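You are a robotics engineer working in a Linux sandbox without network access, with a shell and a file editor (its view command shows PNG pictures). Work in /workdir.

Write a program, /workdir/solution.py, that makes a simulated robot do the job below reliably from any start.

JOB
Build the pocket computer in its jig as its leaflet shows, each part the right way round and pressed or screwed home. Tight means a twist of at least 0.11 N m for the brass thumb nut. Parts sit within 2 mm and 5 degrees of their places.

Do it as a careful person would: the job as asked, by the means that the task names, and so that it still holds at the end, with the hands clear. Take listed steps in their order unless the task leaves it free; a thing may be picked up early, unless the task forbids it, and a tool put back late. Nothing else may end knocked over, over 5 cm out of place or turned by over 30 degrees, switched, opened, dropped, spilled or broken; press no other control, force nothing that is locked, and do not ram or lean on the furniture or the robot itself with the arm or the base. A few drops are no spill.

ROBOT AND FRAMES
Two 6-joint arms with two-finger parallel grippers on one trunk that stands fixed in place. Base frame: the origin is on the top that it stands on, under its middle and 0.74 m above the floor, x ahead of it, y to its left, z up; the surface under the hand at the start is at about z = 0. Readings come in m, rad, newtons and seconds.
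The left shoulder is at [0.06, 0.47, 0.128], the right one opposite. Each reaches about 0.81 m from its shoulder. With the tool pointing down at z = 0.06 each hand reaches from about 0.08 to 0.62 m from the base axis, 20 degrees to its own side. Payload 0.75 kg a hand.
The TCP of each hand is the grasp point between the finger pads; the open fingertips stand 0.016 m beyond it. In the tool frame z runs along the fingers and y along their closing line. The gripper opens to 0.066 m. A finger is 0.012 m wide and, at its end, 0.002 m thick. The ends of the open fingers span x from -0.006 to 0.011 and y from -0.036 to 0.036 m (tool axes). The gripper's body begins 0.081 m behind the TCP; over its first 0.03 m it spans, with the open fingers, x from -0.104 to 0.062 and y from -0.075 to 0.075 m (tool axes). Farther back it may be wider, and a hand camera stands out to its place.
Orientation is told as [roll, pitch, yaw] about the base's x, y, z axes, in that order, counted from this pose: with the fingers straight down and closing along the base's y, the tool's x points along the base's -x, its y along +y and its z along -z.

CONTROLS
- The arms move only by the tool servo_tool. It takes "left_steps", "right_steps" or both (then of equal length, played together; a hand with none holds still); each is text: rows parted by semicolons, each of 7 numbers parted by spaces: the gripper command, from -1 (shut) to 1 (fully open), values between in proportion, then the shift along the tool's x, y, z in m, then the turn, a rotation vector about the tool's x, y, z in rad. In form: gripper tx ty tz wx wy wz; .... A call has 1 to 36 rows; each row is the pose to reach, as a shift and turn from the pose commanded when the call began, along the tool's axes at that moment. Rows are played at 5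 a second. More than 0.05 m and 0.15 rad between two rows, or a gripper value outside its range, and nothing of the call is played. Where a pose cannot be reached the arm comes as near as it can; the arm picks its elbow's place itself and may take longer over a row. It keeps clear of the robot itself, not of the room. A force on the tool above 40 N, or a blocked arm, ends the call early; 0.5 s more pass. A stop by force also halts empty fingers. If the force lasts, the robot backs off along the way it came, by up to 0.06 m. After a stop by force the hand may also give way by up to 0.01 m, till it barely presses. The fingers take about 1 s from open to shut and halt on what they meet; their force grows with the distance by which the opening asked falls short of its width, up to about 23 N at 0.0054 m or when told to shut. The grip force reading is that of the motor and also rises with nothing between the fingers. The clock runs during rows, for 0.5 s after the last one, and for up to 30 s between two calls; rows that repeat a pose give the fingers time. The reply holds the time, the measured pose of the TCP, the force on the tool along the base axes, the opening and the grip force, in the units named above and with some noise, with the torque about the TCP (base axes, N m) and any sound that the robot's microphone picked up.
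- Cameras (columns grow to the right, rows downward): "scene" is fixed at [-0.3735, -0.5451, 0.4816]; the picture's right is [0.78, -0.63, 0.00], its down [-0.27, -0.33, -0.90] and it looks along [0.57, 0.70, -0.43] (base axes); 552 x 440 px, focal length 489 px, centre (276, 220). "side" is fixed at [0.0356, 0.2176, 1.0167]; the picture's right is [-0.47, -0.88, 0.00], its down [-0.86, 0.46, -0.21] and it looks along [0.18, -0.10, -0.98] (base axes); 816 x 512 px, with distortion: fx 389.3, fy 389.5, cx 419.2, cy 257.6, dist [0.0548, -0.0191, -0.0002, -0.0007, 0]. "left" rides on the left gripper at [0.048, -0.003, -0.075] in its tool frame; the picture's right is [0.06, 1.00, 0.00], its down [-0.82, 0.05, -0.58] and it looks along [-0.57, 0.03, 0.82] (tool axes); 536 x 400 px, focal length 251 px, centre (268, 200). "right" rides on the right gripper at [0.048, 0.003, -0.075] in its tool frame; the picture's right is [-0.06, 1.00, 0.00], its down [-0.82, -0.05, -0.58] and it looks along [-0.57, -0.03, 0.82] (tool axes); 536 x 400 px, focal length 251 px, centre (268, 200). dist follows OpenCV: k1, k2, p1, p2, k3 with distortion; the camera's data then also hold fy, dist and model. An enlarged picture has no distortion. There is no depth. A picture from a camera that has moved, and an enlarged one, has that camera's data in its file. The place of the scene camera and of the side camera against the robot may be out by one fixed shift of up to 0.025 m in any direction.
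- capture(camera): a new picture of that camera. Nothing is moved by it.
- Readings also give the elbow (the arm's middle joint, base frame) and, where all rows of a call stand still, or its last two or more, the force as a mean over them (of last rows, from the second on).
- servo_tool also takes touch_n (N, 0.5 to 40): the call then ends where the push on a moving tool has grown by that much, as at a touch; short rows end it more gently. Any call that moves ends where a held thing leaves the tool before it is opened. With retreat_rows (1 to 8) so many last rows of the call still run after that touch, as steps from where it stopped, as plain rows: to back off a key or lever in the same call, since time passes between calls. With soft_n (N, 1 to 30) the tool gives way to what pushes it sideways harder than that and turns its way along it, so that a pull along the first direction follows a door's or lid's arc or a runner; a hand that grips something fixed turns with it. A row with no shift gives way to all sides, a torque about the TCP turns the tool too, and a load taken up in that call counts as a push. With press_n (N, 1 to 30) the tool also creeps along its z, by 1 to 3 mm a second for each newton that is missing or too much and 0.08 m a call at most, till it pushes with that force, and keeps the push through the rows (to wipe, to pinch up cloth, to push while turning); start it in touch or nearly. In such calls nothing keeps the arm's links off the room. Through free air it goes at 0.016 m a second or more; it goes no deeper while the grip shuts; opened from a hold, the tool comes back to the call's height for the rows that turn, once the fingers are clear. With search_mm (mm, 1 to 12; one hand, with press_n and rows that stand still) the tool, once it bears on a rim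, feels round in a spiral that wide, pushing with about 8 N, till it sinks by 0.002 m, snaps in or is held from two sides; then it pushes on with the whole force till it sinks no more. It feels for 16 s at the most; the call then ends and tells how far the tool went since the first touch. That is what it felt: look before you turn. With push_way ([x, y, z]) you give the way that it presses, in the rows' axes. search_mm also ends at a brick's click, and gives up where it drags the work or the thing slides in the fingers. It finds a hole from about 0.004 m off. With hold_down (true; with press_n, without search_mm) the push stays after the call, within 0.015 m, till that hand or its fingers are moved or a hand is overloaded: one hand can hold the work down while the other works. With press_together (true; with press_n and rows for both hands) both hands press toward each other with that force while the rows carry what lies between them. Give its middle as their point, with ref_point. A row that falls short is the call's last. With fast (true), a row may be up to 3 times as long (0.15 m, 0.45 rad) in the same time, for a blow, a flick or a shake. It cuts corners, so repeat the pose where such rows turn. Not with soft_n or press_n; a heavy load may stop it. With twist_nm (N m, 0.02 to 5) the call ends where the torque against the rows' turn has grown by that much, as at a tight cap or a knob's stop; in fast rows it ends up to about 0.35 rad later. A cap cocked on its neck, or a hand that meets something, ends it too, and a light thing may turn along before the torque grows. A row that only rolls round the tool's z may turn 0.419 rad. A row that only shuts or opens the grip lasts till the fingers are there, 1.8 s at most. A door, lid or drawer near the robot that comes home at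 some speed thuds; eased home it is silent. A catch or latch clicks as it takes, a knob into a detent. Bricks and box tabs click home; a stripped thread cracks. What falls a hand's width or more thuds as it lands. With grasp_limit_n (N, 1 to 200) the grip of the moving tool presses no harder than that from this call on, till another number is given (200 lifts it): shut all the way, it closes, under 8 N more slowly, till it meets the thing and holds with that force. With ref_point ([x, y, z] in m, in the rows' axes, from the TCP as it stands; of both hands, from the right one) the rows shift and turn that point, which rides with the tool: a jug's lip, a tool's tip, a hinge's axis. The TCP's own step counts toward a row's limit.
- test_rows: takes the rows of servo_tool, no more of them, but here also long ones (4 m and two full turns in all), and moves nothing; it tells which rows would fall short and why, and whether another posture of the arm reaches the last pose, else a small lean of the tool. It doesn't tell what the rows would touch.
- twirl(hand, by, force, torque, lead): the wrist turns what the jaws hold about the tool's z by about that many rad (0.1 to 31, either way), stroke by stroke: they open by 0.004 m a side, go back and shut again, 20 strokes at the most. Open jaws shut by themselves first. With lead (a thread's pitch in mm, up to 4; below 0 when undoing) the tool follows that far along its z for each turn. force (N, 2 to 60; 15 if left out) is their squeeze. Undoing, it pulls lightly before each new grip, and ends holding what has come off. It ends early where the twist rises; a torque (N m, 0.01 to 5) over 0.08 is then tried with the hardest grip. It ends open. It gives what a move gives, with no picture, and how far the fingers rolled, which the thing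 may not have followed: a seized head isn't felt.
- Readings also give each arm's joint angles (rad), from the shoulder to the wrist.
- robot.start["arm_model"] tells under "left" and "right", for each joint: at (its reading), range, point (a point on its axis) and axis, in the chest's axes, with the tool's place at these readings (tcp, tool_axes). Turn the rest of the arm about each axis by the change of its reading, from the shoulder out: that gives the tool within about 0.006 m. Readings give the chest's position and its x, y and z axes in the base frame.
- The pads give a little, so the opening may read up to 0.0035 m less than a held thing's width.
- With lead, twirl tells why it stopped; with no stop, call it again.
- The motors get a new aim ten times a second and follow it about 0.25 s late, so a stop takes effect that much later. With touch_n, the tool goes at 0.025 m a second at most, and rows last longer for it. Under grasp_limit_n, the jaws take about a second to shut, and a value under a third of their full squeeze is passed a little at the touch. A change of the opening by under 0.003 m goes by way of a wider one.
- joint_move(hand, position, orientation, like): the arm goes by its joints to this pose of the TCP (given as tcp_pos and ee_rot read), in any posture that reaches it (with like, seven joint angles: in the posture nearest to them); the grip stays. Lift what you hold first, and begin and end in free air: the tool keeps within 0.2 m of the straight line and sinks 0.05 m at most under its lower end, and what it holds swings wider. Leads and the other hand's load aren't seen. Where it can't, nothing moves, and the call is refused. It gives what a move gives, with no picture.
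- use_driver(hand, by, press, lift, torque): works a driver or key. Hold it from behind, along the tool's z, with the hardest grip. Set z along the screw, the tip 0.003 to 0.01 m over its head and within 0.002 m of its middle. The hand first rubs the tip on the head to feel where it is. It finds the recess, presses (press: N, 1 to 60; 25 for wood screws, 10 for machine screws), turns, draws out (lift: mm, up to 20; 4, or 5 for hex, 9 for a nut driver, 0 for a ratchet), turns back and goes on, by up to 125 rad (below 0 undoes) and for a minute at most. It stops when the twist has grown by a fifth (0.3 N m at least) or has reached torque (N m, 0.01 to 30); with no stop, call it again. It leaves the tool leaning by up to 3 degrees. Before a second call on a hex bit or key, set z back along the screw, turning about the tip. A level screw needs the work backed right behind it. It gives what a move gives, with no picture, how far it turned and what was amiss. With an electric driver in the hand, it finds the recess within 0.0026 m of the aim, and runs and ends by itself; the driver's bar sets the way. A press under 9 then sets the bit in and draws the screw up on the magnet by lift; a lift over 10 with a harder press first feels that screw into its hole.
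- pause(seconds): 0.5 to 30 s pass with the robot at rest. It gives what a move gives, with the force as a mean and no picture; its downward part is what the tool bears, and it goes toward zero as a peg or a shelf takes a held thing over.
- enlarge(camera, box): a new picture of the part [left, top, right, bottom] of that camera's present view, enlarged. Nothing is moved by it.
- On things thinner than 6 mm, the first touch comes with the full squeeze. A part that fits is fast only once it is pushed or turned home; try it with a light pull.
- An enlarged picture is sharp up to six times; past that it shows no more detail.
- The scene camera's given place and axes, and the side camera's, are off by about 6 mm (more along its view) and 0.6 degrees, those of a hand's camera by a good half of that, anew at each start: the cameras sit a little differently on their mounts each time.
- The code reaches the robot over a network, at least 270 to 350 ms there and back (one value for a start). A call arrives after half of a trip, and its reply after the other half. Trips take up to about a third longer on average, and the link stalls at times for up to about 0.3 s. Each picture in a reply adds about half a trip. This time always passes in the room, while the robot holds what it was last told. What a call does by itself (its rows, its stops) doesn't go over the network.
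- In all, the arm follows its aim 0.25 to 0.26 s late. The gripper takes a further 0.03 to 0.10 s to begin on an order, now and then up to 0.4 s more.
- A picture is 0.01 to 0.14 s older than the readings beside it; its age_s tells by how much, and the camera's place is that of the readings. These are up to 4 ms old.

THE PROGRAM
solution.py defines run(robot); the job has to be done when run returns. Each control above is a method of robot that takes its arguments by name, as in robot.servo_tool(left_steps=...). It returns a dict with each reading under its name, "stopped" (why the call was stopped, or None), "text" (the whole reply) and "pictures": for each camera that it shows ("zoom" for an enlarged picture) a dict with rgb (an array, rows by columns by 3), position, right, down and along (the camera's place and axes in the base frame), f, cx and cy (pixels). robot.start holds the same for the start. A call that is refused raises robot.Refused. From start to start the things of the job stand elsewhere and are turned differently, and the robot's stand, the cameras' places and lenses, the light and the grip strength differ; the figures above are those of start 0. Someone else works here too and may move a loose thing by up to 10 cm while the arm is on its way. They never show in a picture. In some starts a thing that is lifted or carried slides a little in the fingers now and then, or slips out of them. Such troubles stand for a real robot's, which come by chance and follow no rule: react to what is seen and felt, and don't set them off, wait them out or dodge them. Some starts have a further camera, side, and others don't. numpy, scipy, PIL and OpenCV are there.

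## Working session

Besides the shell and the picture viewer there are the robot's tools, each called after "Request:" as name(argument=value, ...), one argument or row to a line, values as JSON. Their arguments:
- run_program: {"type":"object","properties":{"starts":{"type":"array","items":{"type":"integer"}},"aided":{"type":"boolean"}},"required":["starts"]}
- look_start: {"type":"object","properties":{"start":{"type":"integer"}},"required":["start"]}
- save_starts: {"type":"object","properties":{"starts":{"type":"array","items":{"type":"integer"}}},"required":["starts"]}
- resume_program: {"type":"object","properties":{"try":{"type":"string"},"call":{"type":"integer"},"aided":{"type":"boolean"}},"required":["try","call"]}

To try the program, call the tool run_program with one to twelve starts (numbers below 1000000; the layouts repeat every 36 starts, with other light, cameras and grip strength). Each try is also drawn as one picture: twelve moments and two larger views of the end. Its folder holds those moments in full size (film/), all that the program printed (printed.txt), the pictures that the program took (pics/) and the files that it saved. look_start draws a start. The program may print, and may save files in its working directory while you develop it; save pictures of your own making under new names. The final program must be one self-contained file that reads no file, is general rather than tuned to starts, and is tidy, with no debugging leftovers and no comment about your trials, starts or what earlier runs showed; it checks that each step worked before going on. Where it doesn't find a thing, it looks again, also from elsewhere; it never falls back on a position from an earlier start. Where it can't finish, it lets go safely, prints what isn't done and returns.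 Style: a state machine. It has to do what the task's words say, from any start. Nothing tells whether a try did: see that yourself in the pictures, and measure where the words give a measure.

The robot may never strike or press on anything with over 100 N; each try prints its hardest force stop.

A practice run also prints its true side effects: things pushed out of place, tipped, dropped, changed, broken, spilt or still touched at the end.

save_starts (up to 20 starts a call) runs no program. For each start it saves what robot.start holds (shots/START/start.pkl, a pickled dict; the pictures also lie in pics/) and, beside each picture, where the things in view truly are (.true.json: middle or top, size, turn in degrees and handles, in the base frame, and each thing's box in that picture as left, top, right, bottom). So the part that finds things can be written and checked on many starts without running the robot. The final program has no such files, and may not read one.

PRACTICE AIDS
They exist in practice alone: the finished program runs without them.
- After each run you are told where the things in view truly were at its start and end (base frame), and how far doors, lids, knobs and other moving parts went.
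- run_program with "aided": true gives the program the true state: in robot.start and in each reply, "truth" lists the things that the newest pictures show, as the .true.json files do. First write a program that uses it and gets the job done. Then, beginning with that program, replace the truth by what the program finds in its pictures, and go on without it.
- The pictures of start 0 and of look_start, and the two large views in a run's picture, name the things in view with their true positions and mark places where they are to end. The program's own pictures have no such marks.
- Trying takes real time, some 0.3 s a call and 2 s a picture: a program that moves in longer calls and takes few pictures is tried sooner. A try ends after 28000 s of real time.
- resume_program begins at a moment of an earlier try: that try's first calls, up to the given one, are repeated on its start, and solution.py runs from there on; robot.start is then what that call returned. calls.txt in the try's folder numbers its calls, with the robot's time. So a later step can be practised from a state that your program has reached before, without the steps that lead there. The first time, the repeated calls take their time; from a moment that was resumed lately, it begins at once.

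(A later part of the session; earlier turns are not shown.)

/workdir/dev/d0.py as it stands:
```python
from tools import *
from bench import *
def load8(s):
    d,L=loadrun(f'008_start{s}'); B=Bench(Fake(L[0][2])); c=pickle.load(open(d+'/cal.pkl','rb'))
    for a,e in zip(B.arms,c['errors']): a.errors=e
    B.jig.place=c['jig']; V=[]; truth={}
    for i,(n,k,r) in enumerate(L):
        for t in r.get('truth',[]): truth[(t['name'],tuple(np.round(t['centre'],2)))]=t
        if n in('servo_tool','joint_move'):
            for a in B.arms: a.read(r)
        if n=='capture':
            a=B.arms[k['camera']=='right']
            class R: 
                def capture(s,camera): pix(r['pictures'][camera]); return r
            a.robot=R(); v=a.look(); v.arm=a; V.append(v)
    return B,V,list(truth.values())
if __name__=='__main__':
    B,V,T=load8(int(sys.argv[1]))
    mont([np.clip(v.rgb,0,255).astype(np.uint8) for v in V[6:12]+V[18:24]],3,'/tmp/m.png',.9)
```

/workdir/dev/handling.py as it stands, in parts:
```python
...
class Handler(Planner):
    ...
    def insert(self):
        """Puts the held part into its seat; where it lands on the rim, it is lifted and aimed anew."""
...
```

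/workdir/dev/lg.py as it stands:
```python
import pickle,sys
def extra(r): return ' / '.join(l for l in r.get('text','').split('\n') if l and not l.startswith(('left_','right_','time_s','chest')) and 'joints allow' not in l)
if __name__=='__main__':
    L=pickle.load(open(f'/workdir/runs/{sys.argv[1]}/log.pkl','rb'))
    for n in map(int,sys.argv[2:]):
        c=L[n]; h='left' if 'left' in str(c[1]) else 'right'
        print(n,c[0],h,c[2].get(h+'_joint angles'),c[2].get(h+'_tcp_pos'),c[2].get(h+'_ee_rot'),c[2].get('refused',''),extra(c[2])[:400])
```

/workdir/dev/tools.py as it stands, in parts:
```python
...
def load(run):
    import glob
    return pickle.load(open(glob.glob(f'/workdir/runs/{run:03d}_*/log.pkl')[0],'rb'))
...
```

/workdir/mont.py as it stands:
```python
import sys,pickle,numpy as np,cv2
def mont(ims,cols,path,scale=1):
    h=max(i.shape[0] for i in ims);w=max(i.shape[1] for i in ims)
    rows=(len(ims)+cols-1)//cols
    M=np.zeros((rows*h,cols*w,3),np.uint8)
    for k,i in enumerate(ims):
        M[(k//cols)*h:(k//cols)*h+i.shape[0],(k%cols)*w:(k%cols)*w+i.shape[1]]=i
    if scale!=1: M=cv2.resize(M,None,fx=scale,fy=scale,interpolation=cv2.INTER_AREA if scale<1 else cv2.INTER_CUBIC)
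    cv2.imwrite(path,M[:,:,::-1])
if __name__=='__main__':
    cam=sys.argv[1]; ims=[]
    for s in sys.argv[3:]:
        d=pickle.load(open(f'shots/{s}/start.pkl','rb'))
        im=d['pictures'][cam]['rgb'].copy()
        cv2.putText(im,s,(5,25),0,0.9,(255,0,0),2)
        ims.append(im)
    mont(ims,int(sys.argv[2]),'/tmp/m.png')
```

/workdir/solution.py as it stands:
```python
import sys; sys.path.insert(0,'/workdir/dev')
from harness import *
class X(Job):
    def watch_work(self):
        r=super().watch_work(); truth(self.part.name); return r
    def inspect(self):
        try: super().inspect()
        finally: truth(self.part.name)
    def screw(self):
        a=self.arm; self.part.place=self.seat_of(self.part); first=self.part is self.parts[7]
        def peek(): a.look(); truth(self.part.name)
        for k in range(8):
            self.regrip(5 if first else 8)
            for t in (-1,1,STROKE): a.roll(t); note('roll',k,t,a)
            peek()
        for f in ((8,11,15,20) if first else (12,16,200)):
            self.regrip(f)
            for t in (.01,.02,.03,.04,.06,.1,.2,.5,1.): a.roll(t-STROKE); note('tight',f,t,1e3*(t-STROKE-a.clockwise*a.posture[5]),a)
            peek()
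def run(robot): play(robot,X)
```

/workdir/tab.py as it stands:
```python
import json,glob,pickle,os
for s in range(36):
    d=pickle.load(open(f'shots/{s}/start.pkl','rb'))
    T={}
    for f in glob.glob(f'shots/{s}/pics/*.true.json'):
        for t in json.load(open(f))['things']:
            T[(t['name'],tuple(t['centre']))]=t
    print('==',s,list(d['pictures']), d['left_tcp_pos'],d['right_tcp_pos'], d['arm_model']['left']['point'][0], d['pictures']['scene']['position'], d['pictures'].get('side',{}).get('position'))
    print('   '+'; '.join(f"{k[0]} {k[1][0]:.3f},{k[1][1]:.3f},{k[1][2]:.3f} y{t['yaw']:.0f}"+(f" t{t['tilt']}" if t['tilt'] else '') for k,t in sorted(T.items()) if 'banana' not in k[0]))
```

```bash
cd /workdir; sed -n '/#548 /,$p' runs/014_start13/out.txt | cut -c1-190 | head -150
```

```text
#548 held brass thumb nut [0.41 s0.80 n49 l0.22 v0.99 f1.0] [0.38 s0.67 n52 l0.21 v0.99 f1.0] [-0.   -0.06  0.02  0.05 -0.08  0.  ]  o260
#548 jig [0.00 s0.60 n247 l0.00 v0.00 f0.0] [ 0.15  0.21  0.1   0.02 -0.01  0.04]  o261
#548 misfit [ 1.89 -0.04  3.87  0.02 -0.57 -0.11] 
#548 truth [('humb nut', [0.245, 0.063, 0.042], 84.0, 0), ('humb nut', [0.305, -0.126, 0.006], 33.0, 0)] 
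#548 STATE State.SCREW brass thumb nut 
#550 straddle [0.14 0.08 0.62] 
#551 straddle [-0.42 -0.64  0.45] 
#553 roll 0 -1 F[ 1.  3. -0.] Mz 0.1 w14.3 
#554 roll 0 1 F[3. 9. 1.] Mz 0.1 w14.3 
#555 roll 0 2.70 F[-0. -3.  0.] Mz 0.12 w14.3 
#556 truth [('humb nut', [0.244, 0.062, 0.042], 138.0, 0), ('humb nut', [0.305, -0.126, 0.006], 33.0, 0)] 
#558 straddle [-0.58 -1.53  3.  ] 
#559 straddle [ 1.58  1.29 -0.02] 
#560 straddle [-0.09 -0.42  0.38] 
#561 straddle [0.79 1.4  2.41] 
#562 straddle [0.46 0.33 1.44] 
#564 roll 1 -1 F[-1. -6.  0.] Mz 0.1 w13.3 
#565 roll 1 1 F[-2. -6.  0.] Mz 0.09 w13.3 
#566 roll 1 2.70 F[-1. -4.  1.] Mz 0.12 w13.3 
#567 truth [('humb nut', [0.245, 0.062, 0.041], -149.0, 0), ('humb nut', [0.305, -0.126, 0.006], 33.0, 0)] 
#569 straddle [-1.01 -0.61  1.82] 
#570 straddle [ 0.38  0.76 -0.23] 
#571 straddle [ 1.02  1.2  -1.36] 
#572 straddle [0.18 1.82 0.85] 
#573 straddle [ 0.37 -0.12  0.7 ] 
#575 roll 2 -1 F[-0. -1. -0.] Mz 0.17 w13.9 
#576 roll 2 1 F[-0. -0. -0.] Mz 0.12 w13.9 
#577 roll 2 2.70 F[-3. -8. -0.] Mz 0.12 w13.9 
#578 truth [('humb nut', [0.245, 0.061, 0.041], -98.0, 0), ('humb nut', [0.305, -0.126, 0.006], 33.0, 0)] 
#580 straddle [-0.41 -1.41  0.86] 
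#581 straddle [0.27 0.84 0.28] 
#582 straddle [1.25 2.53 5.72] 
#583 straddle [-0.49  0.11 -0.79] 
#585 roll 3 -1 F[ 0. -2. -0.] Mz 0.11 w14.3 
#586 roll 3 1 F[ 4. 12.  3.] Mz 0.12 w14.3 
#587 roll 3 2.70 F[-1. -5. -0.] Mz 0.15 w13.9 
#588 truth [('humb nut', [0.245, 0.062, 0.041], -47.0, 1), ('humb nut', [0.305, -0.126, 0.006], 33.0, 0)] 
#590 straddle [-0.77 -1.24  0.92] 
#591 straddle [ 0.41 -0.14 -0.94] 
#592 straddle [0.64 0.37 2.34] 
#593 straddle [ 0.28 -0.91  1.39] 
#595 roll 4 -1 F[-0. -3. -0.] Mz 0.17 w13.6 
#596 roll 4 1 F[ -3. -10.  -0.] Mz 0.13 w13.6 
#597 roll 4 2.70 F[ 0. -0.  0.] Mz 0.1 w13.6 
#598 truth [('humb nut', [0.245, 0.062, 0.041], 32.0, 1), ('humb nut', [0.305, -0.126, 0.006], 33.0, 0)] 
#600 straddle [-0.85 -0.78  2.33] 
#601 straddle [0.23 0.4  0.02] 
#602 straddle [0.21 0.75 0.01] 
#604 roll 5 -1 F[-2. -7.  0.] Mz 0.13 w13.6 
#605 roll 5 1 F[-3. -8.  0.] Mz 0.15 w13.3 
#606 roll 5 2.70 F[-2. -7. -0.] Mz 0.17 w13.3 
#607 truth [('humb nut', [0.245, 0.062, 0.039], 76.0, 0), ('humb nut', [0.305, -0.126, 0.006], 33.0, 0)] 
#609 straddle [-0.4  -0.39  0.23] 
#610 straddle [-0.22 -0.05  0.71] 
#612 roll 6 -1 F[ 2.  6. -0.] Mz 0.11 w13.9 
#613 roll 6 1 F[3. 8. 1.] Mz 0.12 w13.9 
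#614 roll 6 2.70 F[ -3. -11.  -0.] Mz 0.11 w13.9 
#615 truth [('humb nut', [0.245, 0.061, 0.039], 127.0, 0), ('humb nut', [0.305, -0.126, 0.006], 33.0, 0)] 
#617 straddle [-0.47 -2.36  2.07] 
#618 straddle [0.64 1.25 4.35] 
#619 straddle [ 0.82  1.52 -1.88] 
#620 straddle [-0.35 -1.06 -3.27] 
#621 straddle [0.29 1.39 0.78] 
#623 straddle [-0.06  0.62 -0.57] 
#625 roll 7 -1 F[1. 1. 2.] Mz 0.19 w13.6 
#626 SETBACK stopped in row 5 (right hand): the held thing left the tool; the commanded pose is now the measured one 
#626 STATE State.RECOVER brass thumb nut 
#632 STATE State.FIND brass thumb nut 
#635 discover brass thumb nut [0.97 s1.00 n14 l0.95 v0.85 f1.0] [240.46  63.91  27.88]  o262
#635 STATE State.PLAN brass thumb nut 
#635 plan left 0 1.52 False [240.46  63.91  27.88] [238.26  63.42  31.9 ] 
#637 jig [0.00 s0.80 n540 l0.00 v0.00 f0.0] [-2.16  1.11  0.15 -0.13 -0.1  -0.04]  o263
#637 base back shell [0.00 s0.83 n614 l0.00 v0.00 f0.0] [-0.03  0.03 -0.   -0.   -0.   -0.09]  o264
#637 STATE State.SCREW brass thumb nut 
#639 straddle [-1.11 -1.48 45.02] 
#640 straddle [-0.13 -1.05 -0.09] 
#641 straddle [ 0.35 -0.97  1.73] 
#642 straddle [ 0.1   0.73 -0.31] 
#643 straddle [-0.02  0.2   0.36] 
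#645 roll 0 -1 F[-1. -0. -0.] Mz 0.18 w14.3 
#646 roll 0 1 F[ 0. -2.  0.] Mz 0.13 w13.6 
#647 SETBACK stopped in row 7 (left hand): the held thing left the tool; the commanded pose is now the measured one 
#647 STATE State.RECOVER brass thumb nut 
#653 STATE State.FIND brass thumb nut 
#655 discover brass thumb nut [0.98 s1.00 n15 l0.96 v0.85 f1.0] [239.67  64.14  28.01]  o265
#655 STATE State.PLAN brass thumb nut 
#655 plan left 0 0.78 False [239.67  64.14  28.01] [238.38  63.46  31.9 ] 
#657 jig [0.00 s0.81 n530 l0.00 v0.00 f0.0] [-2.23  0.68 -0.15 -0.06 -0.16 -0.07]  o266
#657 base back shell [0.00 s0.81 n611 l0.00 v0.00 f0.0] [-0.02 -0.03  0.   -0.   -0.    0.  ]  o267
#657 STATE State.SCREW brass thumb nut 
#659 straddle [-3.36 -0.13 40.46] 
#660 straddle [-1.18 -1.02 -1.23] 
#661 straddle [ 0.2  -2.05 -1.1 ] 
#662 straddle [ 0.23 -1.66  0.89] 
#663 straddle [-0.62  0.57  0.14] 
#664 straddle [-0.57 -0.4   0.6 ] 
#666 roll 0 -1 F[-1.  2. -0.] Mz 0.2 w14.3 
#667 roll 0 1 F[ 1. -3. -0.] Mz 0.15 w13.6 
#668 roll 0 2.70 F[-0. -1. -0.] Mz 0.18 w13.9 
#669 truth [('humb nut', [0.245, 0.063, 0.037], 79.0, 0), ('humb nut', [0.305, -0.126, 0.006], 33.0, 0)] 
#671 straddle [ 0.11 -2.89  4.37] 
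#672 straddle [ 0.3  -0.77  0.81] 
#673 straddle [-0.13 -0.21  1.29] 
#675 roll 1 -1 F[-1.  0. -0.] Mz 0.17 w14.3 
#676 roll 1 1 F[-1.  1.  0.] Mz 0.11 w13.6 
#677 SETBACK stopped in row 7 (left hand): the held thing left the tool; the commanded pose is now the measured one 
#677 STATE State.RECOVER brass thumb nut 
#683 STATE State.FIND brass thumb nut 
#685 discover brass thumb nut [0.98 s1.00 n12 l0.96 v0.84 f1.0] [240.01  64.4   27.73]  o268
#685 STATE State.PLAN brass thumb nut 
#685 plan left 0 1.15 False [240.01  64.4   27.73] [238.34  63.48  31.9 ] 
#687 jig [0.00 s0.79 n530 l0.00 v0.00 f0.0] [-1.92  0.69 -0.1  -0.03 -0.17 -0.06]  o269
#687 base back shell [0.00 s0.82 n588 l0.00 v0.00 f0.0] [ 0.   -0.02  0.   -0.   -0.    0.02]  o270
#687 STATE State.SCREW brass thumb nut 
#689 straddle [-1.18 -0.22 44.2 ] 
#690 straddle [ 0.01  1.3  -0.17] 
#691 straddle [ 0.57 -0.55  0.3 ] 
#692 straddle [ 0.54 -1.08  0.38] 
#693 straddle [-0.5   0.38 -0.92] 
#695 roll 0 -1 F[ 0. -1. -0.] Mz 0.11 w14.3 
#696 roll 0 1 F[-1.  1. -0.] Mz -0.06 w13.3 
#697 SETBACK stopped in row 7 (left hand): the held thing left the tool; the commanded pose is now the measured one 
#697 STATE State.RECOVER brass thumb nut 
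#703 STATE State.FIND brass thumb nut 
#705 discover brass thumb nut [0.98 s1.00 n12 l0.96 v0.82 f1.0] [239.67  63.79  27.22]  o271
#705 STATE State.PLAN brass thumb nut 
#705 plan left 0 0.98 False [239.67  63.79  27.22] [238.3   63.47  31.9 ] 
#707 jig [0.00 s0.79 n557 l0.00 v0.00 f0.0] [-2.02  0.65 -0.39 -0.08 -0.13 -0.1 ]  o272
#707 base back shell [0.00 s0.81 n611 l0.00 v0.00 f0.0] [-0.01 -0.02  0.   -0.   -0.    0.01]  o273
#707 STATE State.SCREW brass thumb nut 
#709 straddle [-1.02 -1.87 45.52] 
#710 straddle [-0.25  1.05 -1.14] 
#711 straddle [ 0.34 -0.86  0.03] 
#712 straddle [-0.37  0.75  0.23] 
#714 roll 0 -1 F[ 1. -2.  0.] Mz 0.13 w14.3 
#715 roll 0 1 F[ 2. -5. -0.] Mz 0.08 w13.6 
#716 SETBACK stopped in row 7 (left hand): the held thing left the tool; the commanded pose is now the measured one 
#716 STATE State.RECOVER brass thumb nut 
#722 STATE State.FIND brass thumb nut 
#724 discover brass thumb nut [0.98 s1.00 n13 l0.96 v0.85 f1.0] [239.75  63.92  27.97]  o274
#724 STATE State.PLAN brass thumb nut 
#724 plan left 0 0.91 False [239.75  63.92  27.97] [238.27  63.48  31.9 ] 
#726 jig [0.00 s0.77 n539 l0.00 v0.00 f0.0] [-1.98  0.63  0.07 -0.05 -0.16 -0.11]  o275
#726 base back shell [0.00 s0.81 n614 l0.00 v0.00 f0.0] [ 0.02 -0.02  0.   -0.   -0.    0.02]  o276
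#726 STATE State.SCREW brass thumb nut 
#728 straddle [-0.73 -0.16 44.96] 
#729 straddle [-0.02  0.63 -0.65] 
#730 straddle [-0.34  0.66 -0.57] 
#732 roll 0 -1 F[ 1. -4. -0.] Mz 0.19 w14.3 
#733 roll 0 1 F[ 1. -2.  0.] Mz 0.09 w13.3 
```

```bash
cd /workdir; cat > /tmp/x.py <<'E'
import pickle,glob,collections,re,sys
sys.path.insert(0,'dev')
from lg import extra
C=collections.Counter(); ex={}
for f in sorted(glob.glob('runs/01[234]_*/log.pkl')):
    L=pickle.load(open(f,'rb'))
    for n,c in enumerate(L):
        if c[0] in('start',): continue
        for e in extra(c[2]).split(' / '):
            k=re.sub(r'-?\d+(\.\d+)?','#',e)[:170]
            if k.startswith(('truth','picture')): continue
            C[c[0],k]+=1; ex.setdefault((c[0],k),(f[5:-8],n,e[:260]))
for k,v in C.most_common(45): print(v,k[0],ex[k])
E
python /tmp/x.py; tail -5 runs/014_start13/calls.txt | cut -c1-200; ls runs/014_start13
```

```text
1889 servo_tool ('012_start13', 3, '')
1095 capture ('012_start13', 5, 'taken')
261 servo_tool ('013_start13', 66, 'stops so far: 1, the hardest at 40 N')
45 joint_move ('012_start13', 1, '')
38 pause ('014_start1', 193, '')
26 servo_tool ('014_start1', 268, "right hand out of reach, approached as far as the arm can: row 1 (row 1: the arm would meet the robot's body; short by 0.003 m and 0.035 rad)")
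17 servo_tool ('012_start13', 123, 'heard: snap')
8 servo_tool ('012_start2', 318, 'stopped in row 28 (left hand): the held thing left the tool; the commanded pose is now the measured one')
6 twirl ('012_start13', 377, 'fingers rolled: 0.052')
6 twirl ('012_start13', 377, 'strokes: 3')
3 servo_tool ('012_start2', 133, 'heard: pop')
3 servo_tool ('013_start1', 120, 'stops so far: 1')
2 servo_tool ('012_start13', 167, 'heard: snap, pop')
2 twirl ('012_start13', 377, 'stopped: the arm has no room for the strokes')
2 twirl ('012_start13', 379, 'stopped: the grip shut on nothing')
2 servo_tool ('013_start1', 122, 'stopped in row 5 (right hand): the held thing left the tool; the commanded pose is now the measured one')
1 servo_tool ('013_start1', 120, 'stopped in row 5 (right hand): the arm was blocked; the commanded pose is now the measured one')
1 joint_move ('013_start1', 121, 'stops so far: 1')
1 servo_tool ('013_start13', 66, 'stopped in row 4 (left hand): the force on the tool passed its limit at 40 N (the readings are from after the stop); the commanded pose is now the measured one')
1 joint_move ('013_start13', 67, 'stops so far: 1, the hardest at 40 N')
1 enlarge ('013_start13', 418, '5.02 times; it has an f, cx and cy of its own')
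1 servo_tool ('014_start1', 4, 'left hand out of reach, approached as far as the arm can: row 2 (row 2: the arm is stretched; short by 0.005 m and 0.0 rad)')
1 joint_move ('014_start2', 232, 'heard: pop')
774 1430.9 s servo_tool
775 1431.9 s joint_move
776 1433.6 s servo_tool
777 1435.2 s servo_tool
778 1443.3 s servo_tool
calls.txt
ck
film
film.png
log.pkl
out.txt
ov
pics
printed.txt
solution.py
```

```bash
cd /workdir; cat > /tmp/x.py <<'E'
import pickle,glob,collections,re,sys
sys.path.insert(0,'dev')
from lg import extra
for f in sorted(glob.glob('runs/0*_*/log.pkl')):
    L=pickle.load(open(f,'rb')); k=0
    for n,c in enumerate(L):
        t=c[2].get('text','')
        if 'out of reach' in t and c[0]=='servo_tool':
            k+=1
            if k<9:
                s=[v for a,v in c[1].items() if a.endswith('steps')][0]
                print(f[5:-8],n,s.count(';')+1,[l for l in t.split('\n') if 'out of reach' in l][0][11:260], [a for a in c[2] if not a.startswith(('left_','right_'))] if k==1 else '')
E
python /tmp/x.py | tail -22; cat runs/014_start13/printed.txt | tail -5; grep -n "test_rows" -r dev/*.py runs/00*/solution.py | head
```

```text
014_start1 4 3 ut of reach, approached as far as the arm can: row 2 (row 2: the arm is stretched; short by 0.005 m and 0.0 rad) ['stopped', 'text', 'time_s', 'left hand out of reach, approached as far as the arm can', "left joints allow a turn about the tool's z of", 'chest position', 'chest axes', 'truth', 'pictures']
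014_start1 268 4 out of reach, approached as far as the arm can: row 1 (row 1: the arm would meet the robot's body; short by 0.003 m and 0.035 rad) 
014_start1 270 4 out of reach, approached as far as the arm can: row 1 (row 1: the arm would meet the robot's body; short by 0.003 m and 0.087 rad) 
014_start1 374 10 out of reach, approached as far as the arm can: row 4 (row 4: the arm would meet the robot's body; short by 0.003 m and 0.087 rad) 
014_start1 498 9 out of reach, approached as far as the arm can: row 3 (row 3: the arm would meet the robot's body; short by 0.005 m and 0.087 rad) 
014_start7 135 9 out of reach, approached as far as the arm can: row 4 (row 4: the arm would meet the robot's body; short by 0.012 m and 0.0 rad) ['stopped', 'text', 'time_s', 'right hand out of reach, approached as far as the arm can', "right joints allow a turn about the tool's z of", 'chest position', 'chest axes', 'truth', 'pictures']
014_start7 136 3 out of reach, approached as far as the arm can: row 1 (row 1: the arm would meet the robot's body; short by 0.015 m and 0.035 rad) 
014_start7 146 27 out of reach, approached as far as the arm can: row 24 (row 24: the arm would meet the robot's body; short by 0.005 m and 0.035 rad) 
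014_start7 148 7 out of reach, approached as far as the arm can: row 1 (row 1: the arm would meet the robot's body; short by 0.011 m and 0.017 rad) 
014_start7 150 9 out of reach, approached as far as the arm can: row 5 (row 5: the arm would meet the robot's body; short by 0.009 m and 0.0 rad) 
014_start7 152 7 out of reach, approached as far as the arm can: row 3 (row 3: the arm would meet the robot's body; short by 0.006 m and 0.0 rad) 
014_start7 169 27 out of reach, approached as far as the arm can: row 23 (row 23: the arm would meet the robot's body; short by 0.006 m and 0.035 rad) 
014_start7 171 7 out of reach, approached as far as the arm can: row 1 (row 1: the arm would meet the robot's body; short by 0.01 m and 0.035 rad) 
Not done: brass thumb nut, brass thumb nut, screen unit, keyboard unit (stopped in row 7 (left hand): the held thing left the tool; the commanded pose is now the measured one).
runs/004_start7/solution.py:36:    print(robot.test_rows(left_steps='1 0.5 0 0 0 0 0')['text'])
```

```bash
cd /workdir; python dev/lg.py 014_start7 134 135 136 146 148 150 169 | cut -c1-200; python dev/lg.py 014_start1 268 374 498 | cut -c1-200; cat dev/d6.py; python tab.py 2>/dev/null | head -8 | cut -c1-260
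```

```text
134 capture right None None None  taken
135 servo_tool right [1.415, -0.354, 0.0, 2.616, 0.237, 1.058, 0.878] [0.0432, -0.3145, 0.0459] [-0.03, 0.262, 0.398]  right hand out of reach, approached as far as the arm can: row 4 (row 4: the arm 
136 servo_tool right [1.415, -0.354, 0.0, 2.618, 0.237, 1.058, 0.878] [0.0428, -0.3153, 0.0456] [-0.031, 0.262, 0.398]  right hand out of reach, approached as far as the arm can: row 1 (row 1: the arm
146 servo_tool right [1.587, -0.6, 0.0, 2.581, 0.087, 1.178, 1.194] [0.0418, -0.3188, 0.0903] [0.01, 0.08, 0.358]  right hand out of reach, approached as far as the arm can: row 24 (row 24: the arm wo
148 servo_tool right [1.588, -0.602, 0.0, 2.583, 0.087, 1.178, 1.194] [0.0415, -0.3189, 0.0906] [0.012, 0.08, 0.36]  right hand out of reach, approached as far as the arm can: row 1 (row 1: the arm wo
150 servo_tool right [1.599, -0.581, 0.0, 2.597, 0.086, 1.159, 1.196] [0.0405, -0.3209, 0.0833] [-0.004, 0.084, 0.365]  right hand out of reach, approached as far as the arm can: row 5 (row 5: the arm
169 servo_tool right [1.59, -0.576, 0.0, 2.58, 0.086, 1.164, 1.178] [0.0416, -0.3166, 0.0871] [0.004, 0.08, 0.377]  right hand out of reach, approached as far as the arm can: row 23 (row 23: the arm w
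268 servo_tool right [0.188, -0.571, 0.0, 2.763, -0.073, 0.918, 0.143] [0.1984, -0.4552, 0.0388] [-0.054, -0.04, 0.089]  right hand out of reach, approached as far as the arm can: row 1 (row 1: the ar
374 servo_tool right [0.255, -0.632, 0.0, 2.784, -0.117, 0.899, 0.262] [0.2006, -0.4521, 0.0428] [-0.072, -0.111, 0.065]  right hand out of reach, approached as far as the arm can: row 4 (row 4: the a
498 servo_tool right [0.241, -0.646, 0.0, 2.791, -0.124, 0.883, 0.251] [0.2025, -0.4547, 0.0431] [-0.073, -0.133, 0.066]  right hand out of reach, approached as far as the arm can: row 3 (row 3: the a
import d0,json
from d0 import *
from planner import *
def truthbench(s):
    d=pickle.load(open(f'/workdir/shots/{s}/start.pkl','rb')); T={}
    for f in glob.glob(f'/workdir/shots/{s}/pics/*.true.json'):
        for t in json.load(open(f))['things']: T[(t['name'],tuple(t['centre']))]=t
    T=list(T.values()); B=Planner(Fake(d))
    sh=[t for t in T if t['name']=='back shell']
    B.jig.place=flat_pose(*(sh[0]['centre'][:2] if sh else (.245 if s!=14 else .195,0)),0,-90*DEG)
    lf=[t for t in T if t['name']=='pocket computer leaflet']
    B.leaflet.place=flat_pose(*lf[0]['centre'][:2],0,lf[0]['yaw']*DEG)@flat_pose(0,-.0995) if lf else B.jig.place@flat_pose(0,.22)
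    for p in B.parts:
        t=[t for t in T if t['name']==p.name and not t.get('used')]
        if t: t[0]['used']=1; p.place=flat_pose(*t[0]['centre'][:2],max(t[0]['centre'][2]-.009,0)*('cell' in p.name),t[0]['yaw']*DEG)
    return B
class Wide(View):
    def __init__(s):
        im=np.full((400,400,3),180,np.uint8); View.__init__(s,dict(rgb=im,f=1000,cx=200,cy=200),np.array([180.]*3)); s.place=pose(np.diag([1.,-1,-1]),(.25,0,3))
if __name__=='__main__':
  for s in map(int,sys.argv[1:]):
    B=truthbench(s); t0=time.time(); o=[]
    for p in B.parts:
        if p.place is None: o.append('?'); continue
        txt=p.name.split()[-1][:4]+':'
        for k in range(3):
            try: m=B.plan(p,[Wide()])
            except Setback as e: txt+='FAIL'; break
            txt+=m.arm.hand[0].upper()+(f'{m.hold.tilt}' if m.hold.tilt else '')+(f'[{m.cost:.1f}]' if m.cost>1.5 else '')
            if np.allclose(m.target,B.seat_of(p)): break
            p.place=m.target; txt+=f'>({m.target[0,3]:.2f},{m.target[1,3]:.2f})'
        p.built_in=p.seat; o.append(txt)
    print(s,B.jig.place[:2,3],' '.join(o),f'{time.time()-t0:.0f}s',flush=True)
== 0 ['scene', 'right', 'left', 'side'] [0.3402, 0.2429, 0.2111] [0.3359, -0.1026, 0.209] [0.06, 0.47, -0.048] [-0.3735 -0.5451  0.4816] [0.0356 0.2176 1.0167]
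   back shell 0.245,0.150,0.023 y-90; brass thumb nut 0.224,-0.006,0.006 y151; brass thumb nut 0.275,-0.012,0.006 y-44; copper heat sink 0.122,0.003,0.005 y-98; keyboard unit 0.381,-0.019,0.006 y123; lithium cell 0.375,0.190,0.013 y-90; lithium cell 0.426,0.14
== 1 ['scene', 'right', 'left', 'side'] [0.2872, -0.0059, 0.2085] [0.2812, -0.2156, 0.3127] [0.06, 0.47, -0.048] [-0.4176 -0.6489  0.4787] [-0.0389 -0.0202  1.0497]
   back shell 0.245,0.000,0.023 y-90; brass thumb nut 0.088,-0.240,0.006 y-28; brass thumb nut 0.255,-0.143,0.006 y117; copper heat sink 0.272,-0.199,0.005 y-78; keyboard unit 0.268,-0.347,0.006 y-166; lithium cell 0.034,0.116,0.009 y-16; lithium cell 0.473,0.
== 2 ['scene', 'right', 'left', 'side'] [0.3468, 0.0635, 0.2087] [0.3789, -0.3516, 0.2532] [0.06, 0.47, -0.048] [0.3222 0.8263 0.3866] [-0.3511  0.5703  0.5984]
   back shell 0.245,0.000,0.023 y-90; brass thumb nut 0.197,-0.357,0.006 y-173; brass thumb nut 0.247,-0.153,0.006 y-115; copper heat sink 0.064,-0.201,0.005 y-141; keyboard unit 0.360,-0.197,0.006 y71; lithium cell 0.228,0.203,0.009 y134; lithium cell 0.286,0
== 3 ['scene', 'right', 'left', 'side'] [0.3746, 0.1845, 0.2101] [0.2735, -0.0901, 0.2615] [0.06, 0.47, -0.048] [-0.3405  1.5248  0.7649] [-0.2369  0.0435  1.3559]
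   back shell 0.245,0.100,0.023 y-90; brass thumb nut 0.141,-0.300,0.006 y130; brass thumb nut 0.155,0.015,0.006 y-68; copper heat sink 0.427,0.017,0.005 y-149; keyboard unit 0.355,-0.108,0.006 y-68; lithium cell 0.152,-0.040,0.009 y-33; lithium cell 0.354,0.1
```

View /workdir/start0/pics/000_side.png

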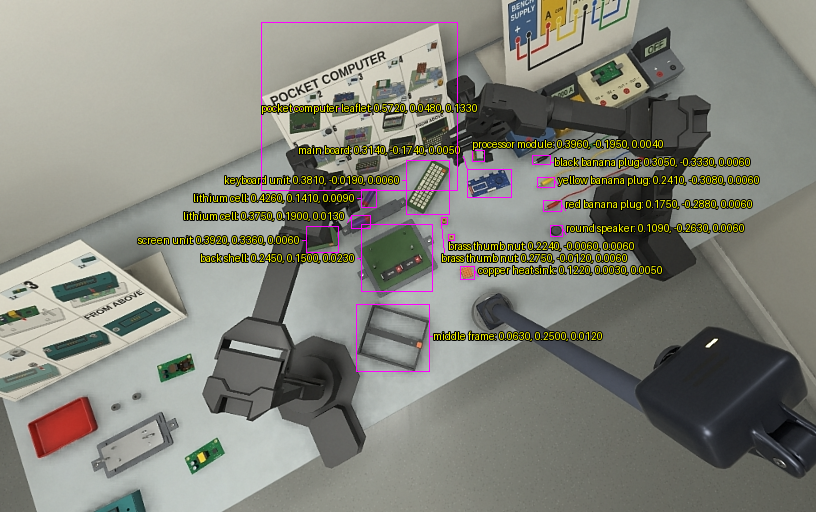

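```bash
cd /workdir; cat > /tmp/x.py <<'E'
import json,glob,numpy as np,collections
seen={}
rows=[]
for s in range(36):
    T={}
    for f in glob.glob(f'shots/{s}/pics/*.true.json'):
        for t in json.load(open(f))['things']: T[(t['name'],tuple(t['centre']))]=t
    for t in T.values():
        seen.setdefault(t['name'],t)
        x,y,z=t['centre']; r=min(np.hypot(x-.06,y-.47),np.hypot(x-.06,y+.47))
        if any(k in t['name'] for k in('main board','processor','heat','speaker','lithium','middle frame','thumb','screen unit','keyboard')): rows.append((r,s,t['name'],x,y))
for k,v in seen.items():
    if any(q in k for q in('thumb','screen unit','keyboard','lithium','heat','processor','banana')): print(k,{a:b for a,b in v.items() if a not in('name','box')})
print([(round(r,3),s,n[:9]) for r,s,n,x,y in sorted(rows)[:14]])
a=np.array([r[3:] for r in rows]); print(a.min(0),a.max(0),len(a))
E
python /tmp/x.py; grep -n "discover lithium\|follow lithium" runs/014_start1/out.txt | cut -c1-170 | head -40
```

```text
processor module {'centre': [0.396, -0.195, 0.004], 'size': [0.044, 0.03, 0.008], 'yaw': -115.0, 'tilt': 0, 'foot_top_z': [0.0, 0.008]}
copper heat sink {'centre': [0.122, 0.003, 0.005], 'size': [0.028, 0.028, 0.01], 'yaw': -98.0, 'tilt': 0, 'foot_top_z': [0.0, 0.01]}
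lithium cell {'centre': [0.375, 0.19, 0.013], 'size': [0.05, 0.018, 0.018], 'yaw': -90.0, 'tilt': 0, 'foot_top_z': [0.004, 0.022]}
brass thumb nut {'centre': [0.224, -0.006, 0.006], 'size': [0.015, 0.015, 0.011], 'yaw': 151.0, 'tilt': 0, 'foot_top_z': [0.0, 0.011]}
screen unit {'centre': [0.392, 0.336, 0.006], 'size': [0.15, 0.056, 0.012], 'yaw': -105.0, 'tilt': 0, 'foot_top_z': [0.0, 0.012]}
keyboard unit {'centre': [0.381, -0.019, 0.006], 'size': [0.15, 0.056, 0.013], 'yaw': 123.0, 'tilt': 0, 'foot_top_z': [0.0, 0.013]}
yellow banana plug {'centre': [0.241, -0.308, 0.006], 'size': [0.011, 0.011, 0.046], 'yaw': -1.0, 'tilt': 90, 'foot_top_z': [0.0, 0.011]}
black banana plug {'centre': [0.305, -0.333, 0.006], 'size': [0.011, 0.011, 0.046], 'yaw': -1.0, 'tilt': 90, 'foot_top_z': [0.0, 0.011]}
red banana plug {'centre': [0.175, -0.288, 0.006], 'size': [0.011, 0.011, 0.046], 'yaw': -1.0, 'tilt': 90, 'foot_top_z': [0.0, 0.011]}
[(np.float64(0.117), 32, 'processor'), (np.float64(0.13), 18, 'round spe'), (np.float64(0.131), 8, 'copper he'), (np.float64(0.141), 31, 'round spe'), (np.float64(0.149), 14, 'brass thu'), (np.float64(0.163), 21, 'main boar'), (np.float64(0.165), 4, 'processor'), (np.float64(0.169), 15, 'round spe'), (np.float64(0.17), 25, 'copper he'), (np.float64(0.174), 26, 'brass thu'), (np.float64(0.176), 30, 'middle fr'), (np.float64(0.178), 2, 'brass thu'), (np.float64(0.181), 27, 'round spe'), (np.float64(0.181), 23, 'brass thu')]
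[-0.008 -0.402] [0.537 0.386] 396
7:#54 discover lithium cell [0.93 s1.00 n17 l0.86 v0.99 f1.0] [ 27.26 118.95   4.8 ]  o006
8:#54 discover lithium cell [0.56 s0.62 n16 l0.50 v1.00 f1.0] [ 199.45 -450.92    0.16]  o007
203:#190 follow lithium cell [0.82 s0.74 n46 l0.92 v1.00 f1.0] [ 7.1  -0.62 -5.06  0.   -4.69  0.68]  o090
204:#192 follow lithium cell [0.00 s0.00 n87 l0.32 v1.00 f0.0] [-0. -0.  0.  0. -0. -0.]  o091
208:#198 discover lithium cell [0.87 s0.90 n49 l0.85 v1.00 f1.0] [ 16.83 192.8    0.34]  o092
214:#202 follow lithium cell [0.86 s0.83 n42 l0.88 v1.00 f1.0] [-3.59  0.24  4.82  0.01  1.62  0.82]  o095
215:#204 follow lithium cell [0.81 s0.78 n58 l0.84 v1.00 f1.0] [-0.89 -0.54 -0.04 -0.02  1.55 -0.61]  o096
216:#206 follow lithium cell [0.71 s0.75 n103 l0.67 v1.00 f1.0] [ 0.44 -0.22 -1.73  0.   -1.03  1.25]  o097
262:#259 discover lithium cell [0.61 s0.71 n14 l0.52 v1.00 f1.0] [ 200.85 -444.72    0.05]  o114
270:#263 follow lithium cell [0.45 s0.40 n58 l0.51 v1.00 f1.0] [-0.33  4.59  1.13 -0.   -0.98  4.36]  o119
271:#265 follow lithium cell [0.49 s0.47 n45 l0.51 v1.00 f1.0] [ 2.96 -2.72 15.01  0.01  4.64  2.07]  o120
272:#267 follow lithium cell [0.43 s0.35 n80 l0.52 v1.00 f1.0] [ 0.73 -1.08  1.17  0.02  1.58  0.73]  o121
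274:#269 follow lithium cell [0.51 s0.49 n87 l0.53 v1.00 f1.0] [-1.46  0.28 -2.26  0.01  4.2  -0.27]  o122
276:#271 follow lithium cell [0.50 s0.48 n82 l0.53 v1.00 f1.0] [-0.24  0.1   0.17  0.    0.84 -0.11]  o123
278:#273 follow lithium cell [0.51 s0.50 n84 l0.53 v1.00 f1.0] [-0.19  0.24 -0.08  0.    0.5  -0.13]  o124
284:#280 discover lithium cell [0.48 s0.48 n23 l0.48 v1.00 f1.0] [ 201.89 -438.76    0.05]  o125
285:#280 discover lithium cell [0.58 s0.68 n19 l0.48 v1.00 f1.0] [ 200.7  -446.03   18.16]  o126
286:#282 discover lithium cell [0.57 s0.67 n12 l0.49 v1.00 f1.0] [ 200.58 -437.23   -0.02]  o127
287:#282 discover lithium cell [0.57 s0.67 n12 l0.49 v1.00 f1.0] [ 200.56 -445.64    2.15]  o128
296:#330 discover lithium cell [0.60 s0.69 n13 l0.53 v1.00 f1.0] [ 200.93 -445.39   -0.19]  o132
304:#334 follow lithium cell [0.39 s0.30 n53 l0.49 v1.00 f1.0] [-2.1   3.34  0.13  0.15  3.79  4.4 ]  o137
308:#340 discover lithium cell [0.41 s0.36 n28 l0.47 v1.00 f1.0] [ 199.21 -431.88    0.25]  o138
309:#340 discover lithium cell [0.49 s0.50 n22 l0.49 v1.00 f1.0] [ 200.53 -446.26    2.27]  o139
310:#342 discover lithium cell [0.57 s0.71 n14 l0.46 v1.00 f1.0] [ 200.17 -438.39    0.14]  o140
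311:#342 discover lithium cell [0.57 s0.71 n14 l0.46 v1.00 f1.0] [ 199.53 -438.96    2.23]  o141
316:#367 discover lithium cell [0.61 s0.71 n14 l0.52 v1.00 f1.0] [ 200.83 -443.75    0.11]  o145
324:#371 follow lithium cell [0.46 s0.44 n32 l0.49 v1.00 f1.0] [-0.9   0.98 -0.06  0.11  1.93  3.32]  o150
325:#373 follow lithium cell [0.45 s0.39 n79 l0.51 v1.00 f1.0] [-0.16 -2.25 15.86 -0.06 13.47  2.57]  o151
326:#375 follow lithium cell [0.36 s0.26 n77 l0.51 v1.00 f1.0] [ 1.97  0.18  1.3   0.01 -2.79  0.06]  o152
330:#381 discover lithium cell [0.51 s0.56 n18 l0.47 v1.00 f1.0] [ 201.71 -438.63    0.04]  o153
331:#381 discover lithium cell [0.55 s0.65 n17 l0.47 v1.00 f1.0] [ 201.71 -437.82    2.05]  o154
332:#383 discover lithium cell [0.54 s0.60 n10 l0.48 v1.00 f1.0] [ 200.5  -456.04   -0.04]  o155
333:#383 discover lithium cell [0.57 s0.67 n12 l0.48 v1.00 f1.0] [ 199.45 -456.6    10.07]  o156
342:#431 discover lithium cell [0.49 s0.47 n19 l0.52 v1.00 f1.0] [ 198.67 -445.77    0.64]  o160
352:#461 discover lithium cell [0.56 s0.61 n18 l0.51 v1.00 f1.0] [ 198.82 -448.39    0.67]  o166
362:#491 discover lithium cell [0.61 s0.71 n14 l0.52 v1.00 f1.0] [ 200.98 -446.68   -0.07]  o172
370:#495 follow lithium cell [0.49 s0.50 n32 l0.49 v1.00 f1.0] [-1.9   1.03  0.11  0.04  4.48  3.39]  o177
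371:#497 follow lithium cell [0.46 s0.43 n70 l0.49 v1.00 f1.0] [-0.01 -5.41 13.34 -0.01 11.25  2.54]  o178
372:#499 follow lithium cell [0.46 s0.43 n81 l0.50 v1.00 f1.0] [-0.21  0.02 -1.21 -0.    1.49  0.09]  o179
374:#501 follow lithium cell [0.45 s0.41 n79 l0.49 v1.00 f1.0] [-0.23  0.11 -0.7   0.    1.26 -0.05]  o180
```

```bash
cd /workdir; cat ovm.py; python ovm.py 014_start1 3 0.5 6 7 114 119 121 90 91 92 95
```

```text
import sys,cv2,glob
from mont import mont
d=sys.argv[1]; cols=int(sys.argv[2]); sc=float(sys.argv[3]); ims=[]
for a in sys.argv[4:]:
    n,*c=a.split(':'); im=cv2.imread(f'/workdir/runs/{d}/ov/{int(n):03d}.jpg')[:,:,::-1].copy()
    if c: im=im[100:560,250:820].copy()
    cv2.putText(im,n,(5,25),0,.9,(255,0,0),2); ims.append(im)
mont(ims,cols,'/tmp/m.png',sc)
```

View /tmp/m.png

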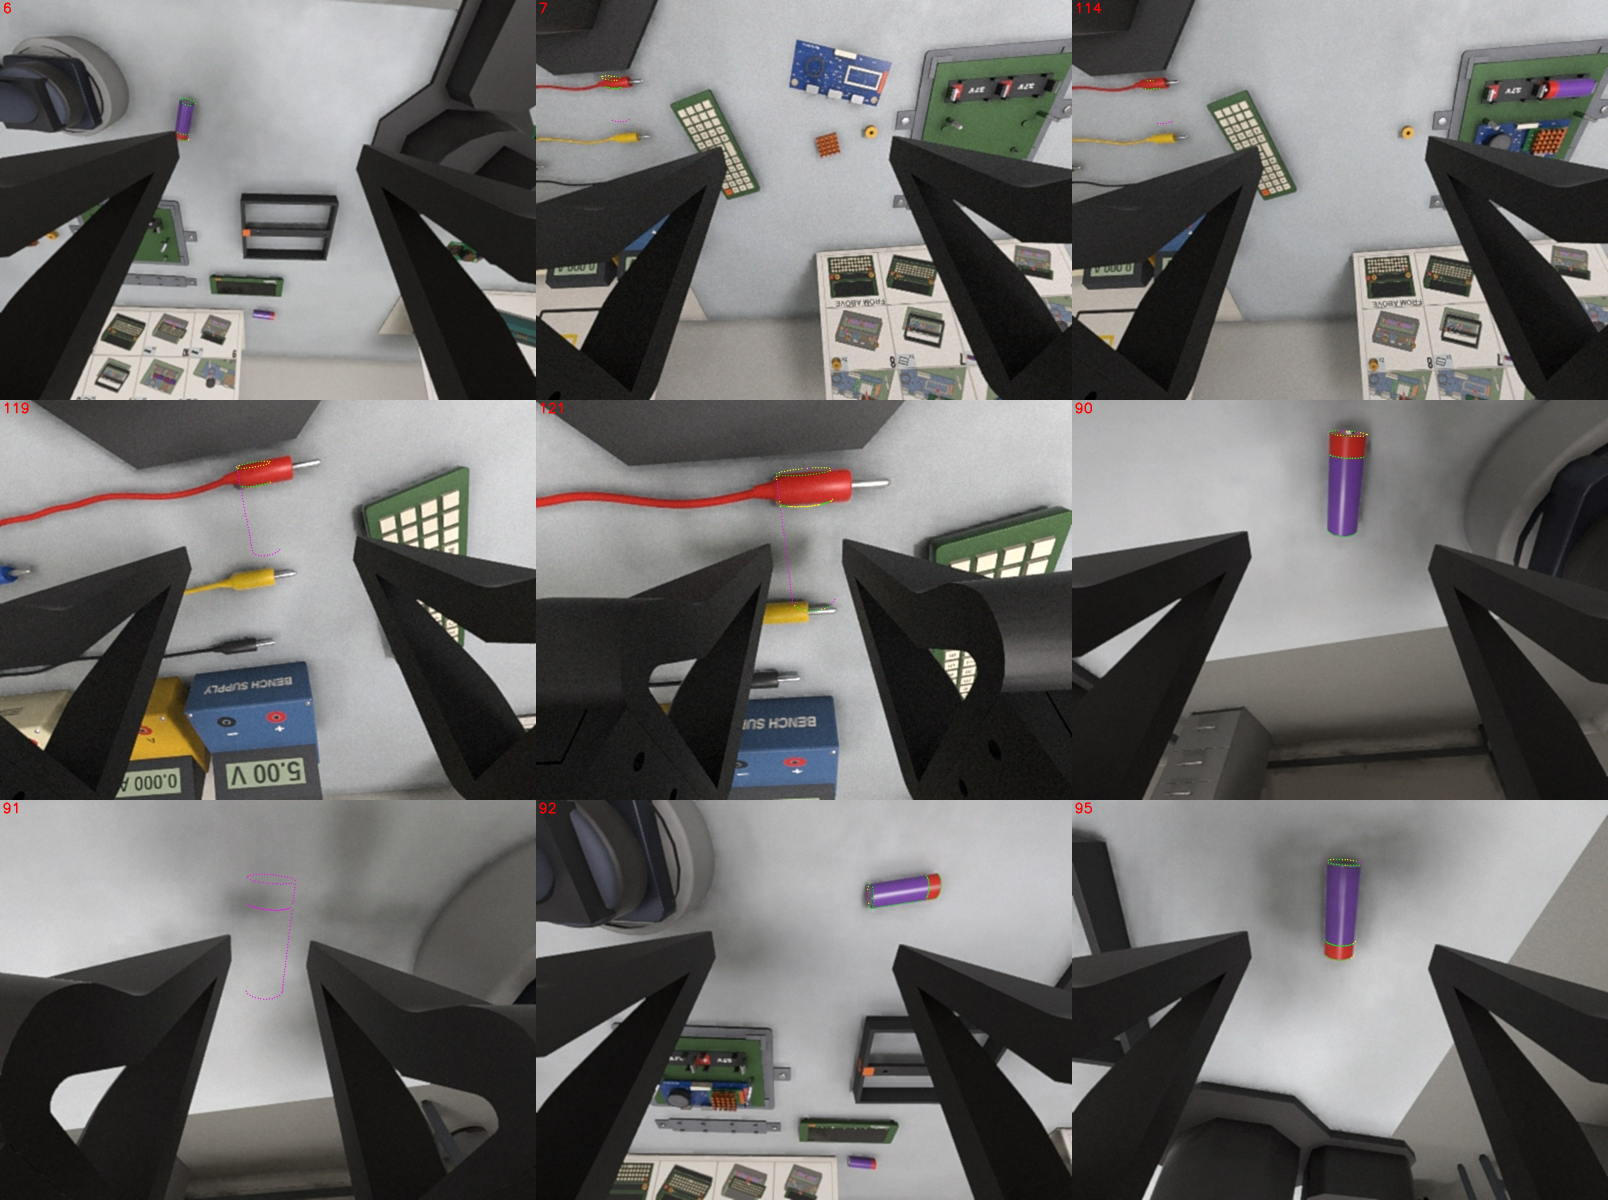

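```bash
cd /workdir; cat dev/d0.py dev/d5.py dev/tools.py | head -120; ls runs/014_start1/pics | head -6; ls runs/014_start1/pics | wc -l; df -h /workdir | tail -1; du -sh runs
```

```text
from tools import *
from bench import *
def load8(s):
    d,L=loadrun(f'008_start{s}'); B=Bench(Fake(L[0][2])); c=pickle.load(open(d+'/cal.pkl','rb'))
    for a,e in zip(B.arms,c['errors']): a.errors=e
    B.jig.place=c['jig']; V=[]; truth={}
    for i,(n,k,r) in enumerate(L):
        for t in r.get('truth',[]): truth[(t['name'],tuple(np.round(t['centre'],2)))]=t
        if n in('servo_tool','joint_move'):
            for a in B.arms: a.read(r)
        if n=='capture':
            a=B.arms[k['camera']=='right']
            class R: 
                def capture(s,camera): pix(r['pictures'][camera]); return r
            a.robot=R(); v=a.look(); v.arm=a; V.append(v)
    return B,V,list(truth.values())
if __name__=='__main__':
    B,V,T=load8(int(sys.argv[1]))
    mont([np.clip(v.rgb,0,255).astype(np.uint8) for v in V[6:12]+V[18:24]],3,'/tmp/m.png',.9)
import d0
from d0 import *
from seeing import *
d0.Bench=Lookout
for s in map(int,sys.argv[1:]):
    B,V,T=load8(s); V=V[6:12]+V[18:24]; t0=time.time()
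    B.find_leaflet(V[2:6]+V[8:]); print(s,ps(inv(B.jig.place)@B.leaflet.place),B.leaflet.score)
    for p in sorted(B.parts,key=lambda p:-p.pattern.radius):
        ok=B.discover(p,V)
        tr=[t for t in T if t['name']==p.name]
        def err(pl):
            t=min(tr,key=lambda t:norm(t['centre'][:2]-pl[:2,3])); return np.r_[(pl[:2,3]-t['centre'][:2])/MM,wrap((yaw_of(pl)-t['yaw']*DEG)*2*math.pi/p.period)/DEG*p.period/2/math.pi]
        R=[(round(sc,2),round(f.support,2),round(f.like,2),round(f.facing,1),f.count,err(v.place@f.place)) for sc,f,v in B.results]
        good=[r for r in R if norm(r[5][:2])<15 and abs(r[5][2])<15]; bad=[r for r in R if not(norm(r[5][:2])<15 and abs(r[5][2])<15)]
        print('  ',p.name[:12].ljust(12),ok,*[str(max(X,key=lambda r:r[0],default=None)).replace('array','').replace('np.float64','') for X in (good,bad)])
    print(time.time()-t0)
import sys,pickle,time
sys.path.insert(0,'/workdir')
from vision import *
from mont import mont
def camT(p): 
    U,_,V=np.linalg.svd(np.c_[p['right'],p['down'],p['along']]); return pose(U@V,p['position'])
def load(run):
    import glob
    return pickle.load(open(glob.glob(f'/workdir/runs/{run:03d}_*/log.pkl')[0],'rb'))
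def groups(L):
    G=[]
    for i,(n,k,r) in enumerate(L):
        if n=='capture':
            p=r['pictures'][k['camera']]; w=table_colour(p['rgb'])
            G.append(dict(i=i,tag=k['tag'],hand=k['camera'],T=camT(p),views=[View(p,w)],white=w,pics=[p]))
        if n=='enlarge' and G:
            G[-1]['views'].append(View(r['pictures']['zoom'],G[-1]['white'])); G[-1]['pics'].append(r['pictures']['zoom'])
    return G
def draw(view,bodies,scale=1,others=(),colour=None):
    im=np.clip(view.rgb,0,255).astype(np.uint8)
    if scale!=1: im=cv2.resize(im,None,fx=scale,fy=scale,interpolation=cv2.INTER_CUBIC)
    for k,(s,T) in enumerate(bodies):
        o=Outline(view,s,T,[b for j,b in enumerate(bodies) if j!=k]+list(others),spacing=4/scale**.5,most=3000)
        if len(o.points)<1: continue
        off,tr=o.offsets(T,3)
        for p,a,t in zip((view.project(apply(T,o.points))+.5)*scale-.5,off,tr):
            c=(0,255,0) if t>.2 and abs(a)<.9 else (255,255,0) if t>.2 else (255,0,255)
            x,y=int(round(p[0])),int(round(p[1]))
            if 0<=x<im.shape[1] and 0<=y<im.shape[0]: im[y,x]=c
            if scale>1.4: cv2.circle(im,(x,y),1,c,-1)
    return im
def ortho(view,T,z,x0,x1,y0,y1,res,grid=10,plane='xy'):
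    xs=np.arange(x0,x1,1/res); ys=np.arange(y1,y0,-1/res)
    X,Y=np.meshgrid(xs,ys); Z=np.full_like(X,z)
    P={'xy':(X,Y,Z),'xz':(X,Z,Y),'yz':(Z,X,Y)}[plane]
    px=view.project(apply(T,np.stack(P,-1)*MM)).astype(np.float32)
    im=np.clip(cv2.remap(view.rgb,px[...,0],px[...,1],cv2.INTER_CUBIC),0,255).astype(np.uint8)
    im=np.ascontiguousarray(im); ov=im.copy()
    for x in np.arange(math.ceil(x0/grid)*grid,x1,grid):
        u=int(round((x-x0)*res)); ov[:,u:u+1]=(0,255,255); cv2.putText(im,f'{x:g}',(u+1,10),0,.35,(255,255,0)); cv2.putText(ov,f'{x:g}',(u+1,10),0,.35,(255,255,0))
    for y in np.arange(math.ceil(y0/grid)*grid,y1,grid):
        v=int(round((y1-y)*res)); ov[v:v+1]=(0,255,255); cv2.putText(im,f'{y:g}',(0,v-1),0,.35,(255,255,0)); cv2.putText(ov,f'{y:g}',(0,v-1),0,.35,(255,255,0))
    return cv2.addWeighted(im,.7,ov,.3,0)
def save(im,path='/tmp/m.png'): cv2.imwrite(path,im[:,:,::-1])
def camcov(place,mm,deg,omm=0.01,odeg=0.01):
    A=adjoint(inv(place)); return A@spread(mm,deg)@A.T+spread(omm,odeg)
np.set_printoptions(precision=2,suppress=True,linewidth=170)
def ps(T):
    s=pose_step(T); return np.r_[s[:3]/MM,s[3:]/DEG]
import glob,os
class Fake:
    def __init__(s,start): s.start=start
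def loadrun(d):
    """log with pixels restored"""
    d=glob.glob('/workdir/runs/'+d)[0]
    L=pickle.load(open(d+'/log.pkl','rb'))
    fs=sorted([f for f in glob.glob(d+'/pics/*.png') if not os.path.basename(f).startswith('000')],key=lambda f:int(os.path.basename(f).split('_')[0]))
    ps_=[p for n,k,r in L[1:] for p in r.get('pictures',{}).values()]
    for p,f in zip(ps_,fs): p['file']=f
    return d,L
def pix(p):
    if 'rgb' not in p: p['rgb']=cv2.imread(p['file'])[:,:,::-1].copy()
    return p
000_left.json
000_left.png
000_right.json
000_right.png
000_scene.json
000_scene.png
402
/dev/vda        252G  9.0G   73G  11% /
7.4G	runs
```

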